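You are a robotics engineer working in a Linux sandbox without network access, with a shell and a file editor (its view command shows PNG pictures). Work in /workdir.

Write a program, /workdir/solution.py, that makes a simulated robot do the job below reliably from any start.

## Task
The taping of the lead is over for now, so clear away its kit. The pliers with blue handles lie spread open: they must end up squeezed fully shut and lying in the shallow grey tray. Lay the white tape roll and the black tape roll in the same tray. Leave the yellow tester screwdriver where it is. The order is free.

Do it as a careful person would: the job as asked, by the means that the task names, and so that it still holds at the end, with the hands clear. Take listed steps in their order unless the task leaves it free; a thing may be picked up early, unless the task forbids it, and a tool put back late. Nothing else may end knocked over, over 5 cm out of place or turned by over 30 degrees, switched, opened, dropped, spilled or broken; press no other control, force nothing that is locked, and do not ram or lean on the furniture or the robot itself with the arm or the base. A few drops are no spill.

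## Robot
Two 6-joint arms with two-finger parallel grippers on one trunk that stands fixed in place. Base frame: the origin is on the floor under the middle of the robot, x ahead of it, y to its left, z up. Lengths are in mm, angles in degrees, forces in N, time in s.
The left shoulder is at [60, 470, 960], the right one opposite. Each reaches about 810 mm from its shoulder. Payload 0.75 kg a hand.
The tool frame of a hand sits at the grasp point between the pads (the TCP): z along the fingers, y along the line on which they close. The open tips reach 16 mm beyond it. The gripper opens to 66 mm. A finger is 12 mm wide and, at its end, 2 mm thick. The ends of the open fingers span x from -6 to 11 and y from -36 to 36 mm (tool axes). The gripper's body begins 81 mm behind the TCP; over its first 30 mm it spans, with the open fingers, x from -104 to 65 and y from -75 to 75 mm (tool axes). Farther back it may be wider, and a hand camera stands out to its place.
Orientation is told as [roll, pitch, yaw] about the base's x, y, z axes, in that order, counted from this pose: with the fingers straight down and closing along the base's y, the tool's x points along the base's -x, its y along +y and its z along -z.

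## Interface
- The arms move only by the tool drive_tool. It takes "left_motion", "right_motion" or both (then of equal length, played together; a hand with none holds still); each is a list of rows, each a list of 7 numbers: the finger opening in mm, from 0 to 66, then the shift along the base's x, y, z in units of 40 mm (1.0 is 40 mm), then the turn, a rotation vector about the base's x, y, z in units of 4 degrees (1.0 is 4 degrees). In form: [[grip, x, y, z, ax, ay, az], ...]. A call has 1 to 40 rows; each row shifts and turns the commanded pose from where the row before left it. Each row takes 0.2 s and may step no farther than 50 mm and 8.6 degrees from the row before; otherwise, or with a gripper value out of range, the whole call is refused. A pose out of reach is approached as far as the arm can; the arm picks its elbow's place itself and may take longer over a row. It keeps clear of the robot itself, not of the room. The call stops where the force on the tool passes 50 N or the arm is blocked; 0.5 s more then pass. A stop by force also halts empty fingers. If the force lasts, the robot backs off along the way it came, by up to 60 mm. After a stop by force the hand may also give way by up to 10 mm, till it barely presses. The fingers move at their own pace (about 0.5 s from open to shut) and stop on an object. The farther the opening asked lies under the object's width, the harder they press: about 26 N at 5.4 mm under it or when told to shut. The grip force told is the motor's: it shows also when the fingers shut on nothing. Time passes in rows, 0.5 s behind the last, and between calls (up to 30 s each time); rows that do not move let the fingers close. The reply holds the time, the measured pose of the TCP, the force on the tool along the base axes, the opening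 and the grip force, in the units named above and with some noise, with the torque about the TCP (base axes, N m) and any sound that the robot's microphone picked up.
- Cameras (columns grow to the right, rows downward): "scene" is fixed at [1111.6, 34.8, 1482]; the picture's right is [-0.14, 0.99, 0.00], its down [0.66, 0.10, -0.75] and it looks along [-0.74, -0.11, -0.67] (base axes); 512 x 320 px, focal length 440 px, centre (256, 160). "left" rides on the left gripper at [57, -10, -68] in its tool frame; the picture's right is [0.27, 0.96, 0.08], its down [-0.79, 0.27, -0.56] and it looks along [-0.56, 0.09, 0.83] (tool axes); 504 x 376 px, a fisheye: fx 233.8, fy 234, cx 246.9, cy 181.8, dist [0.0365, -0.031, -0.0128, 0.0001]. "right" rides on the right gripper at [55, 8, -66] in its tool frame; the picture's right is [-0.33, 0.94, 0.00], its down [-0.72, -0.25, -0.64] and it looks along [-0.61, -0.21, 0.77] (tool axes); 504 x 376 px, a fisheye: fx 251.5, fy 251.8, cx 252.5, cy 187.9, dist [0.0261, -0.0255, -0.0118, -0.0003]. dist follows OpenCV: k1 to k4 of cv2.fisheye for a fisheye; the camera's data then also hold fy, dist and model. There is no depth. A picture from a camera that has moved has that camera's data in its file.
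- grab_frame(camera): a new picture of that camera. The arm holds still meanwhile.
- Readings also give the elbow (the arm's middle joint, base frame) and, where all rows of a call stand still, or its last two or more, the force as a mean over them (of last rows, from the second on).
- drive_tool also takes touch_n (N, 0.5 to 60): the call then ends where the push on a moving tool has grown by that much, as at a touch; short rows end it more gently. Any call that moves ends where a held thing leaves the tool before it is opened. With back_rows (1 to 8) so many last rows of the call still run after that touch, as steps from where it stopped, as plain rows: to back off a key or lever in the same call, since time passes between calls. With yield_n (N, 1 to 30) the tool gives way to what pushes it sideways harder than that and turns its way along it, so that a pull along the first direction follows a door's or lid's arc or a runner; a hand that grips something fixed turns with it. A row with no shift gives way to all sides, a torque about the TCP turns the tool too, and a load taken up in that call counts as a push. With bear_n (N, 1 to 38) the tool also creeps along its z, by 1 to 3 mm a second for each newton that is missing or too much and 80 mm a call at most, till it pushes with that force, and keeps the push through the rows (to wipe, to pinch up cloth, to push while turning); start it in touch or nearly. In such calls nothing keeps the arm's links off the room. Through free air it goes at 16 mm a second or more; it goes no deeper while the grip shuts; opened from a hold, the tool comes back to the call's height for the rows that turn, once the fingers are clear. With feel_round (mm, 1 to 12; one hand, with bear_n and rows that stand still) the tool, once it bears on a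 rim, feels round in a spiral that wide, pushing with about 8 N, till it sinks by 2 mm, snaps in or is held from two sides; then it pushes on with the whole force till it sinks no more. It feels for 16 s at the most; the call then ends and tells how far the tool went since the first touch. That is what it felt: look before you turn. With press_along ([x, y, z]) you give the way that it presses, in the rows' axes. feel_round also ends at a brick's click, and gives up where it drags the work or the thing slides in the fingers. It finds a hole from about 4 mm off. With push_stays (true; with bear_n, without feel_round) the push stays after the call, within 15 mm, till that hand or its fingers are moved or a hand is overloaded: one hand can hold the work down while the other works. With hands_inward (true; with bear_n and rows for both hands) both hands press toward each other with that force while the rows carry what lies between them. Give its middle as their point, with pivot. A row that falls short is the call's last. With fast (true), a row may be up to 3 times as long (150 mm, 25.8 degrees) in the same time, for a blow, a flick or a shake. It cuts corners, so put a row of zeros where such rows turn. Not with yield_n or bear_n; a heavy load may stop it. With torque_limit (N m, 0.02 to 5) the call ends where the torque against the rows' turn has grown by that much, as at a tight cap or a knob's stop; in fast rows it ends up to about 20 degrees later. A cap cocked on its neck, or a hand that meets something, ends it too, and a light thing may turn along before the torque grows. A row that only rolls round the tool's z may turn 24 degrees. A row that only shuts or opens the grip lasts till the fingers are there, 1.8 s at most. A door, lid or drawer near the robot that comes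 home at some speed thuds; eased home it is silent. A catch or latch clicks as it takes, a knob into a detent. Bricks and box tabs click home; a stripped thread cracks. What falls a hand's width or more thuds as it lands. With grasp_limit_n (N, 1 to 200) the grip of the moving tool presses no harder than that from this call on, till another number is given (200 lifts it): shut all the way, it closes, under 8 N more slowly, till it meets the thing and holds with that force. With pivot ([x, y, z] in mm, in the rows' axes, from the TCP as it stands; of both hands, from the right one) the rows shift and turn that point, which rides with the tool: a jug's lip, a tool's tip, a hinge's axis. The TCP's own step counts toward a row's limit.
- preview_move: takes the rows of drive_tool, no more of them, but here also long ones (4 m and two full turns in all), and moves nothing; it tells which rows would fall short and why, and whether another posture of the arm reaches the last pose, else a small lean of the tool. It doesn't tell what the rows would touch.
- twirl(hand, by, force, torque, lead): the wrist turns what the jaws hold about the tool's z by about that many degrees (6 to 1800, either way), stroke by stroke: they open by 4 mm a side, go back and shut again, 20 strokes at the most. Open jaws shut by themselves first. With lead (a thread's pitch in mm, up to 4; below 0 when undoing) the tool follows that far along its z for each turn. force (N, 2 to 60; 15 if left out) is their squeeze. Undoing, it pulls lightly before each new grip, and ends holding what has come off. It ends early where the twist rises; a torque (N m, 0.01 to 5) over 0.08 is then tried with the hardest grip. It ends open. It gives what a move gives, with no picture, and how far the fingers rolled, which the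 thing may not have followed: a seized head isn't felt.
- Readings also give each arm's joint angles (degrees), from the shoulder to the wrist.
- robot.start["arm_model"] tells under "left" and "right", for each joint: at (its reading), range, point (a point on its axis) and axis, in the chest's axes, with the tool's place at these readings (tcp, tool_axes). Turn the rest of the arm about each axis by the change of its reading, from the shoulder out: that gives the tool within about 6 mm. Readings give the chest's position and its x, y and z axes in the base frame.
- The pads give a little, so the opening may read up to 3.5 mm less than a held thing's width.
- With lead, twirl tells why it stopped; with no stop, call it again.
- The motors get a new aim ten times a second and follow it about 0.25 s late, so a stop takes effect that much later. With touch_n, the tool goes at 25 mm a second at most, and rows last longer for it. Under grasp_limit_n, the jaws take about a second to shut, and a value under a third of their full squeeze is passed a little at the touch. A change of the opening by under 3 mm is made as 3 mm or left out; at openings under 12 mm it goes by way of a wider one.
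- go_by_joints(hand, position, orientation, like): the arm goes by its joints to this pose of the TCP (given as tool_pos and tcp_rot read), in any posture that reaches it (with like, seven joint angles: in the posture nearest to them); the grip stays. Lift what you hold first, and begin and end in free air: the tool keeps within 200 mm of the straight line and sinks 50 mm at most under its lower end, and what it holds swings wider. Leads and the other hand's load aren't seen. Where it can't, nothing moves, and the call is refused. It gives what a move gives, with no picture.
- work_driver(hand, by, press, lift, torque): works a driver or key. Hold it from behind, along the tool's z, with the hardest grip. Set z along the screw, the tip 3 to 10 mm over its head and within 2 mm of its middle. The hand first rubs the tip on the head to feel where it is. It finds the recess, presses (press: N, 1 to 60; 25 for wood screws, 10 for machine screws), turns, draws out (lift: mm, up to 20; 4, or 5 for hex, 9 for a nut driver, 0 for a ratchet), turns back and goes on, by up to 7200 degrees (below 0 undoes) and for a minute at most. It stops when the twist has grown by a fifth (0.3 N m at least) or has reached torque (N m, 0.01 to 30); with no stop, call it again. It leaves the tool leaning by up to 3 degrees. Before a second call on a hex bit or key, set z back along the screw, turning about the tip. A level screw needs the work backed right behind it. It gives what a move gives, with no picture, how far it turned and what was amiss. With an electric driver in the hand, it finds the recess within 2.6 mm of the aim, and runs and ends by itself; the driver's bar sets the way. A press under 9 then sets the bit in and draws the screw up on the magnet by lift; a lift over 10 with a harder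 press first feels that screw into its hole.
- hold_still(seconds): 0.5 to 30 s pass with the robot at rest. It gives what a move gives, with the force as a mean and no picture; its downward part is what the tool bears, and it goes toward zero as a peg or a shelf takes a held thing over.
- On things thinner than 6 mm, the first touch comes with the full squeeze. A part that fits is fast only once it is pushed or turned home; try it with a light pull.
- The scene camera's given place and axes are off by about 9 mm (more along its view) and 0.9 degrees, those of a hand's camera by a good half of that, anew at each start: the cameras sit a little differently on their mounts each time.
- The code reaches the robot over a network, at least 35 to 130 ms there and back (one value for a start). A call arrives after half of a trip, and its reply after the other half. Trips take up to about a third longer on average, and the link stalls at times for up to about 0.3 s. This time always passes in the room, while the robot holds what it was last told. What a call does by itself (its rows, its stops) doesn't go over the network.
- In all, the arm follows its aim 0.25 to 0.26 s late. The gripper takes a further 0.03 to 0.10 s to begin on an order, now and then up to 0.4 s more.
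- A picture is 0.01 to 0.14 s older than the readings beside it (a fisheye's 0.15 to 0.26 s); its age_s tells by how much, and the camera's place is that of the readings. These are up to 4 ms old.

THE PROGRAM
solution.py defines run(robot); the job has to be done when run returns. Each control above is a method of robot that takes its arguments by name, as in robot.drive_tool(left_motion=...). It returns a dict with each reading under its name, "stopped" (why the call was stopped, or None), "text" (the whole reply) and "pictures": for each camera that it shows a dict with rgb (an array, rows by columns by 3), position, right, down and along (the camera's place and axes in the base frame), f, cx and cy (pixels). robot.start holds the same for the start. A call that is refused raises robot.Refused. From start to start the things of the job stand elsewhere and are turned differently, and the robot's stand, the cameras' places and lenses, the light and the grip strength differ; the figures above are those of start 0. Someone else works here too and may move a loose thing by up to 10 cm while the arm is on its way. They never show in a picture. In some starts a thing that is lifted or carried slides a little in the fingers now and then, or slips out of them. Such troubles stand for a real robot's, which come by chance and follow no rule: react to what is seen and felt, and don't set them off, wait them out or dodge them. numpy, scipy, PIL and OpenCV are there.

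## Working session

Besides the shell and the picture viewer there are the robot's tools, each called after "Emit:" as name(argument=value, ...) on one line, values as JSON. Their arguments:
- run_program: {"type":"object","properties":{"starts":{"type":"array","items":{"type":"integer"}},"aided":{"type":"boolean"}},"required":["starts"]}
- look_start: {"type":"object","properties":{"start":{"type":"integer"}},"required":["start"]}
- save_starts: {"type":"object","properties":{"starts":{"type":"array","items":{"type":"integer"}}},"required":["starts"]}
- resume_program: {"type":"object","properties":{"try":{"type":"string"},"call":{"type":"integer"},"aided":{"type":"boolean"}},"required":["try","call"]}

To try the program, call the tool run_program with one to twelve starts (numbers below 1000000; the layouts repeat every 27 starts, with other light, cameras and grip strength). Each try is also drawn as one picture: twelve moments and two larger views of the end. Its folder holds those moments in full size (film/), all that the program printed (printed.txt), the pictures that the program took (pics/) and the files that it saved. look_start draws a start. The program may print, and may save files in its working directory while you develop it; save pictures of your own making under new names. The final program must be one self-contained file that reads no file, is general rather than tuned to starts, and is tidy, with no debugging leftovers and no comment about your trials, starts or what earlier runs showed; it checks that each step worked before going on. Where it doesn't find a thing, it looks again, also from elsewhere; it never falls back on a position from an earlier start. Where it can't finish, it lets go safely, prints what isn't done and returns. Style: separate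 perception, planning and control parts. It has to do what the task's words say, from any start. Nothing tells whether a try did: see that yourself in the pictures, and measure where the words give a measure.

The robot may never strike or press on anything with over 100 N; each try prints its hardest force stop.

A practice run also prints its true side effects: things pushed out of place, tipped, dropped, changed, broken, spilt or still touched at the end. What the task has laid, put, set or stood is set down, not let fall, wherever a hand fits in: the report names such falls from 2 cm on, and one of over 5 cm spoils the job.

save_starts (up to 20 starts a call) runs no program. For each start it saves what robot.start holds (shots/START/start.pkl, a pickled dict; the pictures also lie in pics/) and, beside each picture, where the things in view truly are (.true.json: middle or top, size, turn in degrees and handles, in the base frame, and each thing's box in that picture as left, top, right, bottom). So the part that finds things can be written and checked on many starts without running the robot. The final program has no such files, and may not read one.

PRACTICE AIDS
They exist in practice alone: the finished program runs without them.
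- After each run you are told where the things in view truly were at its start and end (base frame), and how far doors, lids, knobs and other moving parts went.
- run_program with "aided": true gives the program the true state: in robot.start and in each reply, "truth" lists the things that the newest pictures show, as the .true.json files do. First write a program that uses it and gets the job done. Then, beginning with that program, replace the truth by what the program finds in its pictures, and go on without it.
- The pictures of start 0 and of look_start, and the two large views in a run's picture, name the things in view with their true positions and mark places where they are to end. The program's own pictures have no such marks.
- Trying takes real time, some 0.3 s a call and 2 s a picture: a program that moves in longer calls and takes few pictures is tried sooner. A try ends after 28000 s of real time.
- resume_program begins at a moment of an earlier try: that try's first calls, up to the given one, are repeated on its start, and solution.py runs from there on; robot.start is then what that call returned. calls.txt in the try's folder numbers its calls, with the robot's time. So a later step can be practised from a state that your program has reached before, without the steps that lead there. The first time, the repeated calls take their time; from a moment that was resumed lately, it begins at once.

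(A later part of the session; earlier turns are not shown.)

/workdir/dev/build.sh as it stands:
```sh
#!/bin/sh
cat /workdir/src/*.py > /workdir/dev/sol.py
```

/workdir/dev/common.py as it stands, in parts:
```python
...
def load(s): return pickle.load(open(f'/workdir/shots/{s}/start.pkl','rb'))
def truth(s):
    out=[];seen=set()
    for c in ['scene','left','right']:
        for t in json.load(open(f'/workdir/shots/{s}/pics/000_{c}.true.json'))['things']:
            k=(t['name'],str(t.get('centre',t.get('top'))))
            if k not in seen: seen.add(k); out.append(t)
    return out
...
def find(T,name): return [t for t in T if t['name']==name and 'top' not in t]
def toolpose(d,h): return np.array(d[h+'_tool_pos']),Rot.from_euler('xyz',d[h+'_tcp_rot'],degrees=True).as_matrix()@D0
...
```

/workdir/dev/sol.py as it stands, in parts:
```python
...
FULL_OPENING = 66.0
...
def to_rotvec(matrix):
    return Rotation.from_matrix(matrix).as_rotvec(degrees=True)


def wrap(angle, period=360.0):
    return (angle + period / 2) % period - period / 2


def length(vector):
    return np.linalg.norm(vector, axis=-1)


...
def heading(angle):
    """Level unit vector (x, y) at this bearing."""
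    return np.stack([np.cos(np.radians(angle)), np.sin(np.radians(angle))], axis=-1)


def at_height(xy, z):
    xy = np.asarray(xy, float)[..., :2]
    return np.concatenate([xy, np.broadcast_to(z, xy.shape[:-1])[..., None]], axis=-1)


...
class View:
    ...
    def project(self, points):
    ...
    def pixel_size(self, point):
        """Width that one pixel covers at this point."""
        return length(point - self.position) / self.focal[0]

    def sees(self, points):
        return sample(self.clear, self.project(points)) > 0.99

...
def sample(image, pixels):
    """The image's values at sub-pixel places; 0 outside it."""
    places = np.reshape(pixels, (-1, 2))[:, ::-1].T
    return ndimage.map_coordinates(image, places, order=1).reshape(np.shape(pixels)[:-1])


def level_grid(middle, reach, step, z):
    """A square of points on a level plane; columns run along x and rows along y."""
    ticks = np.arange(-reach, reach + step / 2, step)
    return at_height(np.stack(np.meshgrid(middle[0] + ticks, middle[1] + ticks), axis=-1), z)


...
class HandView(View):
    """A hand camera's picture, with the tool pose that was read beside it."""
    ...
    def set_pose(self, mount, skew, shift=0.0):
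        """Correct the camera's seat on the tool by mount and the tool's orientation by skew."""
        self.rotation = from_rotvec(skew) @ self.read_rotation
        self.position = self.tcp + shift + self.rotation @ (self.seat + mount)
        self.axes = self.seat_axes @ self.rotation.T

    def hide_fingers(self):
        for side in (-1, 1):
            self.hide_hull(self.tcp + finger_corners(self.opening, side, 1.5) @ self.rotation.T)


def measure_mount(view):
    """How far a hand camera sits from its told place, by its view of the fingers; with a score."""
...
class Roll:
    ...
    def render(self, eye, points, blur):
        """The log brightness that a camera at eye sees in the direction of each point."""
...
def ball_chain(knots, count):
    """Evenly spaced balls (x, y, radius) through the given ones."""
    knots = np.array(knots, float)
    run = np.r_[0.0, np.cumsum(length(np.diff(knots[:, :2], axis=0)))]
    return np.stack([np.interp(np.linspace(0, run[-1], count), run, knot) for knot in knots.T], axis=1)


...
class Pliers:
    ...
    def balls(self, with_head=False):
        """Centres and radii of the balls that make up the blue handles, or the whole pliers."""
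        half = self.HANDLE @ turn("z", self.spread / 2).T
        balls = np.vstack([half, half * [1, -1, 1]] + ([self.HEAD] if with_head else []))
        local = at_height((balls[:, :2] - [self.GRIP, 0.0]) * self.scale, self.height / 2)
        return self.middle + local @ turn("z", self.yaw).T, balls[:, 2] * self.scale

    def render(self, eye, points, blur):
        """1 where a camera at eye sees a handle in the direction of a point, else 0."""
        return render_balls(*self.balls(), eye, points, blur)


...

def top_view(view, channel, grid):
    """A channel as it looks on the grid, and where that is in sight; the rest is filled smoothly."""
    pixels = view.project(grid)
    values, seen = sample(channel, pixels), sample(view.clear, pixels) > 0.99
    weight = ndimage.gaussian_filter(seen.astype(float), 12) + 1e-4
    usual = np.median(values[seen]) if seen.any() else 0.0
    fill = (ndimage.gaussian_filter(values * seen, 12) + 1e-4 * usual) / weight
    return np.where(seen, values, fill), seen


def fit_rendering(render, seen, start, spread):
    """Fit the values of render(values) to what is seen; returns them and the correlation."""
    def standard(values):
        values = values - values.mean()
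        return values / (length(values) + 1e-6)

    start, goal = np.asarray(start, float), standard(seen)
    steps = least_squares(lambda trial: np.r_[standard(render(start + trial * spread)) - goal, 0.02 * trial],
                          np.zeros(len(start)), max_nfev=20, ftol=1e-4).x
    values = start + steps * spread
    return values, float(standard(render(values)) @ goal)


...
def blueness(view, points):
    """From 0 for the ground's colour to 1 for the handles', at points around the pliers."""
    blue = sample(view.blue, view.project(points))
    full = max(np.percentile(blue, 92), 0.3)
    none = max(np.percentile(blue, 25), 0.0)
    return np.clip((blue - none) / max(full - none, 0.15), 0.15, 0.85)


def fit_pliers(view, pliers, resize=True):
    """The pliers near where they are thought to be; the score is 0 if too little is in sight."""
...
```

```bash
cd /workdir/src; cat > c_bench.py <<'E'
# ---- The bench, known by its speckles -------------------------------------------------

def top_view(view, channel, grid):
    """A channel as it looks on the grid, and where that is in sight; the rest is filled smoothly."""
    pixels = view.project(grid)
    values, seen = sample(channel, pixels), sample(view.clear, pixels) > 0.99
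    usual = np.median(values[seen]) if seen.any() else 0.0
    fill = (blurred(values * seen, 12) + 1e-4 * usual) / (blurred(seen, 12) + 1e-4)
    return np.where(seen, values, fill), seen


def blurred(image, sigma):
    return cv2.GaussianBlur(image.astype(np.float32), (0, 0), sigma)


def speckles(view, bench):
    """Marks on the bench: their places, their rays in the camera's axes, and their descriptors."""
    height = view.position[2] - bench
    step = height / 230
    grid = level_grid(view.position + 0.8 * height * view.axes[2], 1.2 * height, step, bench)
    light, seen = top_view(view, view.light, grid)
    grain = np.clip(128 + 800 * (blurred(light, 0.8) - blurred(light, 6)), 0, 255).astype(np.uint8)
    sift = cv2.SIFT_create(2500, contrastThreshold=0.01)
    found = sift.detect(grain, cv2.erode(seen.astype(np.uint8), np.ones((13, 13))))
    upright = [cv2.KeyPoint(*mark.pt, mark.size, 0, mark.response, mark.octave)
               for mark in {mark.pt: mark for mark in found}.values()]
    if len(upright) < 20:
        return None
    marks, descriptors = sift.compute(grain, upright)
    places = at_height(grid[0, 0, :2] + step * np.array([mark.pt for mark in marks]), bench)
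    return places, (places - view.position) @ view.axes.T, descriptors


def shared_speckles(first, second):
    """The rays of the marks that two views have in common; None if they are too few."""
    if first.features is None or second.features is None:
        return None
    (places_a, rays_a, looks_a), (places_b, rays_b, looks_b) = first.features, second.features
    matches = [(best.queryIdx, best.trainIdx) for best, rival in cv2.BFMatcher().knnMatch(looks_a, looks_b, 2)
               if best.distance < 0.8 * rival.distance
               and length(places_a[best.queryIdx] - places_b[best.trainIdx]) < 70]
    if len(matches) < 20:
        return None
    a, b = np.array(matches).T
    tolerance = 1.2 * max(view.pixel_size(places_a[a].mean(axis=0)) for view in (first, second))
    _, agree = cv2.findHomography(places_a[a, :2], places_b[b, :2], cv2.RANSAC, tolerance)
    kept = np.flatnonzero(agree)
    if len(kept) < 20:
        return None
    kept = kept[::1 + len(kept) // 80]
    return rays_a[a[kept]], rays_b[b[kept]]


class HandEye:
    """What one hand's pictures tell of its camera's mount, its true orientation and the bench."""

    def __init__(self, bench):
        self.mount, self.mount_score = np.zeros(3), 0.0
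        self.skew = np.zeros(3)
        self.bench = bench
        self.knows_bench = False
        self.views = []

    def take_in(self, view):
        """Refine the calibration with a new view, and correct that view's pose."""
        if self.mount_score < 0.9 and view.opening > FULL_OPENING - 2:
            mount, score = measure_mount(view)
            if score > max(self.mount_score, 0.7):
                self.mount, self.mount_score = mount, score
        view.set_pose(self.mount, self.skew)
        view.hide_fingers()
        view.features = speckles(view, self.bench)
        self.views = [old for old in self.views if 20 < length(old.position - view.position) < 300][-3:]
        self.views.append(view)
        links = [(i, j, shared_speckles(self.views[i], self.views[j]))
                 for i, j in combinations(range(len(self.views)), 2)]
        links = [link for link in links if link[2] is not None]
        if any(j == len(self.views) - 1 for _, j, _ in links):
            self._adjust(links)

    def _adjust(self, links):
        """Turn the views and lift the bench till the shared marks fall together."""
        views = self.views
        bench_spread, skew_spread = (3.0, 1.0) if self.knows_bench else (100.0, 3.0)
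        drifts = np.array([[0.15 + 0.002 * length(a.tcp - b.tcp)
                            + 0.01 * length(to_rotvec(a.read_rotation @ b.read_rotation.T))]
                           for a, b in zip(views, views[1:])])

        def on_bench(view, rays, bench):
            rays = rays @ view.axes
            return view.position + rays * (bench - view.position[2]) / rays[:, 2:]

        def misfit(values):
            bench, poses = values[0], values[1:].reshape(-1, 2, 3)
            for view, (skew, shift) in zip(views, poses):
                view.set_pose(self.mount, skew, shift)
            parts = [[(bench - self.bench) / bench_spread], poses[:, 1] / 0.7,
                     (poses[-1, 0] - self.skew) / skew_spread, np.diff(poses[:, 0], axis=0) / drifts]
            for i, j, (rays_i, rays_j) in links:
                a, b = on_bench(views[i], rays_i, bench), on_bench(views[j], rays_j, bench)
                parts.append((a - b)[:, :2] / np.hypot(views[i].pixel_size(a), views[j].pixel_size(b))[:, None])
            return np.concatenate([np.ravel(part) for part in parts])

        start = np.r_[self.bench, np.tile(np.r_[self.skew, 0.0, 0.0, 0.0], len(views))]
        values = least_squares(misfit, start, max_nfev=30).x
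        believable = abs(values[0] - self.bench) < (15 if self.knows_bench else 160) and length(values[-6:-3]) < 15
        if believable:
            self.bench, self.skew, self.knows_bench = values[0], values[-6:-3], True
        misfit(values if believable else start)


def bare_bench(views, grid):
    """Where on the grid two views show the same speckles, and where two views could have."""
    bare, compared = np.zeros((2,) + grid.shape[:2], bool)
    grains = []
    for view in views:
        light, seen = top_view(view, view.light, grid)
        steep = view.position[2] - grid[..., 2] > 0.5 * length(view.position - grid)
        grains.append((blurred(light, 0.7) - blurred(light, 2.5), ndimage.binary_erosion(seen, iterations=2) & steep))
    for (a, seen_a), (b, seen_b) in combinations(grains, 2):
        power = np.sqrt(blurred(a * a, 3) * blurred(b * b, 3))
        compared |= seen_a & seen_b
        bare |= seen_a & seen_b & (blurred(a * b, 3) > 0.55 * power) & (power < 0.07 ** 2)
    return bare, compared


E
python3 - <<'E'
s=open('d_things.py').read()
a=s.index("def top_view");b=s.index("def fit_rendering")
open('d_things.py','w').write(s[:a]+s[b:])
E
cd ../dev; ./build.sh; cat > t5.py <<'E'
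from common import *
import sol,time
from sol import *
data=[]
for s in (1,2,4):
    L=[l for l in pickle.load(open(f'../runs/004_start{s}/log.pkl','rb')) if l[1]=='right']
    P=find(truth(s),'combination pliers')[0];z0=P['foot_top_z'][0]
    eye=HandEye(z0+60);d=load(s);eye.take_in(HandView(d['pictures']['right'],*toolpose(d,'right'),66.1))
    for k,(tag,_,d,m) in enumerate(L):
        if tag.startswith('sq') or tag=='lift' or 9<=k<15 or 18<=k<21: continue
        v=HandView(d['pictures']['right'],*toolpose(m,'right'),m['right_width']);t=time.time();eye.take_in(v);t=time.time()-t
        H=find(d['truth'],'pliers handle')[0];P=find(d['truth'],'combination pliers')[0];yaw=P['yaw']+H['now']/2
        p=Pliers(at_height(H['pivot'][:2]+49*heading(yaw),eye.bench),yaw,P['size'][0]/205,H['now']);p=fit_pliers(v,p)
        if s==4 or tag in('down','left'):print(s,tag,'%.1f'%(eye.bench-z0),eye.skew,'%.1fs'%t,(p.middle[:2]-p.GRIP*p.scale*heading(p.yaw)-H['pivot'][:2]).round(1),'%.1f %.1f %.1f %.2f'%(wrap(p.yaw-yaw),P['size'][0]/p.scale,p.spread-H['now'],p.score),'tips %.1f'%(v.tcp[2]-16-eye.bench))
        import copy;v=copy.copy(v);v.rgb=d['pictures']['right']['rgb'];data.append((s,v,p,P['size'][0],H))
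pickle.dump(data,open('/tmp/pl.pkl','wb'))
E
export OMP_NUM_THREADS=1 OPENBLAS_NUM_THREADS=1; time python3 t5.py
```

```text
1 down -0.9 [-0.3  -0.03 -2.48] 0.3s [ 1.  -5.2] 0.7 206.5 8.1 0.93 tips 1.6
1 left -0.7 [-0.44 -0.18 -2.5 ] 0.3s [ 1.  -1.5] -1.1 205.2 4.4 0.95 tips 110.5
2 down -0.4 [-2.56  1.64  0.96] 0.4s [2.9 4. ] 2.1 203.9 7.4 0.93 tips 14.2
2 left -0.6 [-2.67  1.6   0.94] 0.3s [-0.1  5.3] 0.2 200.0 3.9 0.95 tips 113.8
4 0,0,150 -1.5 [-1.85  0.11  1.4 ] 0.2s [ 0.4 -0.5] 0.3 198.2 3.9 0.95 tips 134.4
4 0,0,90 -1.1 [-1.9   0.07  1.63] 0.3s [-0.2 -0.9] 0.4 197.9 4.0 0.95 tips 79.0
4 0,0,50 0.3 [-1.73  0.2   1.62] 0.3s [-0.2 -1.4] 0.3 200.0 4.2 0.95 tips 38.4
4 80,0,150 0.5 [-2.08  0.29  1.58] 0.4s [-0.5 -0.2] -0.0 200.2 4.4 0.95 tips 115.2
4 80,0,90 0.1 [-1.93  0.34  1.54] 0.3s [-0.5  0.5] -0.4 198.8 4.3 0.95 tips 74.6
4 80,0,50 -1.2 [-1.94  0.1   1.5 ] 0.3s [-0.5  1. ] -0.5 197.1 4.2 0.94 tips 39.4
4 160,0,150 -2.2 [-2.23  0.03  1.48] 0.3s [-2.2 -1.3] 1.2 197.7 4.7 0.95 tips 115.4
4 160,0,90 -1.7 [-2.2  -0.01  1.46] 0.3s [-1.9 -1.1] 0.8 197.8 4.5 0.95 tips 73.8
4 160,0,50 -1.3 [-2.16 -0.03  1.45] 0.3s [-1.4 -1.2] 0.5 198.3 4.6 0.95 tips 40.0
4 -80,0,150 -0.7 [-1.96 -0.24  1.46] 0.3s [-0.7 -2.1] 0.9 199.3 4.7 0.96 tips 135.9
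4 -80,0,90 -0.6 [-1.74 -0.18  1.47] 0.3s [-0.3 -3.2] 1.1 200.7 5.6 0.95 tips 79.9
4 -80,0,50 -0.4 [-1.67 -0.05  1.48] 0.3s [-0.2 -4. ] 1.3 201.3 6.3 0.94 tips 40.5
4 f100 -0.5 [-1.73 -0.08  1.46] 0.3s [-0.8 -1.4] 0.0 198.4 4.2 0.94 tips 67.3
4 f50 -1.0 [-1.69  0.13  1.46] 0.4s [-1.  -1.6] -0.0 198.0 4.2 0.94 tips 39.8
4 down -0.2 [-1.55  0.09  1.41] 0.4s [-1.6  0.2] -0.4 196.6 3.7 0.93 tips 1.1
4 left -0.1 [-1.71  0.07  1.35] 0.3s [ 0.3 -2. ] 0.5 202.0 4.2 0.95 tips 93.8
real	0m22.782s
user	0m27.147s
sys	0m1.773s
```

```bash
cd /workdir/dev; cat > t6.py <<'E'
from common import *
import sol
from sol import *
data=pickle.load(open('/tmp/pl.pkl','rb'))
data=[d for d in data if d[1].tcp[2]-d[2].middle[2]>45]
data=data[::2]+[d for d in data[1::2] if d[4]['now']<5]
K=np.array([[33, 7.5, 6.0], [42, 9.5, 6.3], [52,12,6],[64, 15, 6.5], [80, 19, 6.6],[100, 22, 6.6], [125, 22.5, 6.3], [148, 22.0, 5.5],[33, 11.0, 5.0], [33, 20.0, 2.0]])
free=np.ones(K.shape,bool);free[1:7,0]=False
def setk(K): Pliers.HANDLE=np.vstack([ball_chain(K[:8],30),ball_chain(K[8:],4)])
ps=[replace(p,scale=sz/205,spread=H['now']) for s,v,p,sz,H in data]
def std(v): v=v-v.mean();return v/length(v)
for it in range(4):
    setk(K);S=[]
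    for i,(s,v,_,sz,H) in enumerate(data):
        p=ps[i];c,_=p.balls();g=level_grid(c.mean(0),130,1.5,c[0,2]);pts=g[(cKDTree(c).query(g)[0]<15)&v.sees(g)];b=blueness(v,pts);bl=max(.8,v.pixel_size(p.middle))
        x,sc=fit_rendering(lambda x:replace(p,middle=at_height(x[:2],p.middle[2]),yaw=x[2]).render(v.position,pts,bl),b,[*p.middle[:2],p.yaw],np.array([8,8,6.]))
        ps[i]=replace(p,middle=at_height(x[:2],p.middle[2]),yaw=x[2],score=sc);S.append((v,pts,std(b),bl))
    def f(x):
        k=K.copy();k[free]+=x;setk(k)
        return np.concatenate([std(p.render(v.position,pts,bl))-b for p,(v,pts,b,bl) in zip(ps,S)]+[x*.02])
    K[free]+=least_squares(f,np.zeros(free.sum()),max_nfev=5).x
    off=np.array([(p.middle[:2]-p.GRIP*p.scale*heading(p.yaw)-d[4]['pivot'][:2])@heading(p.yaw) for p,d in zip(ps,data)])
    print(np.mean([p.score for p in ps]),off.mean(),off.std(),K.round(1).tolist())
setk(K)
for p,d in list(zip(ps,data))[-8:]:
    q=fit_pliers(d[1],p);print(d[0],'%.3f %.1f %.1f'%(q.score,q.spread-p.spread,d[3]/q.scale),p.spread)
E
export OMP_NUM_THREADS=1 OPENBLAS_NUM_THREADS=1; time python3 t6.py
```

```text
0.9067454379653634 -0.554856341627498 1.1837935314360981 [[33.9, 8.3, 4.4], [42.0, 10.3, 6.9], [52.0, 11.3, 5.7], [64.0, 15.7, 7.0], [80.0, 19.7, 6.8], [100.0, 23.3, 7.2], [125.0, 22.9, 6.6], [150.4, 21.8, 5.8], [35.5, 12.2, 6.0], [34.1, 19.1, 3.7]]
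0.972424398914901 -0.5198287795265436 0.8335081006455012 [[34.6, 8.5, 4.5], [42.0, 9.8, 6.4], [52.0, 11.5, 5.8], [64.0, 15.8, 7.0], [80.0, 19.7, 6.9], [100.0, 23.4, 7.3], [125.0, 23.0, 6.7], [151.2, 21.9, 5.7], [36.6, 12.3, 7.0], [34.0, 19.0, 3.9]]
0.9754290487625473 -0.5281528154751696 0.7938890087173517 [[35.4, 8.9, 5.1], [42.0, 9.6, 6.2], [52.0, 11.5, 5.8], [64.0, 15.8, 7.0], [80.0, 19.7, 6.9], [100.0, 23.4, 7.3], [125.0, 23.0, 6.7], [151.2, 21.9, 5.7], [37.0, 11.8, 7.3], [33.9, 19.2, 3.8]]
0.9758401885457197 -0.5189073962534428 0.7795608194542204 [[35.9, 9.6, 5.7], [42.0, 9.6, 6.0], [52.0, 11.6, 5.9], [64.0, 15.8, 7.0], [80.0, 19.7, 6.9], [100.0, 23.4, 7.2], [125.0, 23.0, 6.7], [151.3, 21.9, 5.7], [37.4, 10.9, 7.7], [33.9, 19.1, 3.8]]
4 0.982 -0.1 204.5 25.0
4 0.980 -0.8 202.5 25.0
4 0.981 -0.5 201.1 25.0
4 0.970 -0.5 201.7 25.0
4 0.985 0.5 204.7 25.0
4 0.983 0.3 204.0 25.0
4 0.987 0.1 205.6 0.0
2 0.984 -0.3 203.5 0.7
real	0m19.594s
user	0m18.543s
sys	0m0.822s
```

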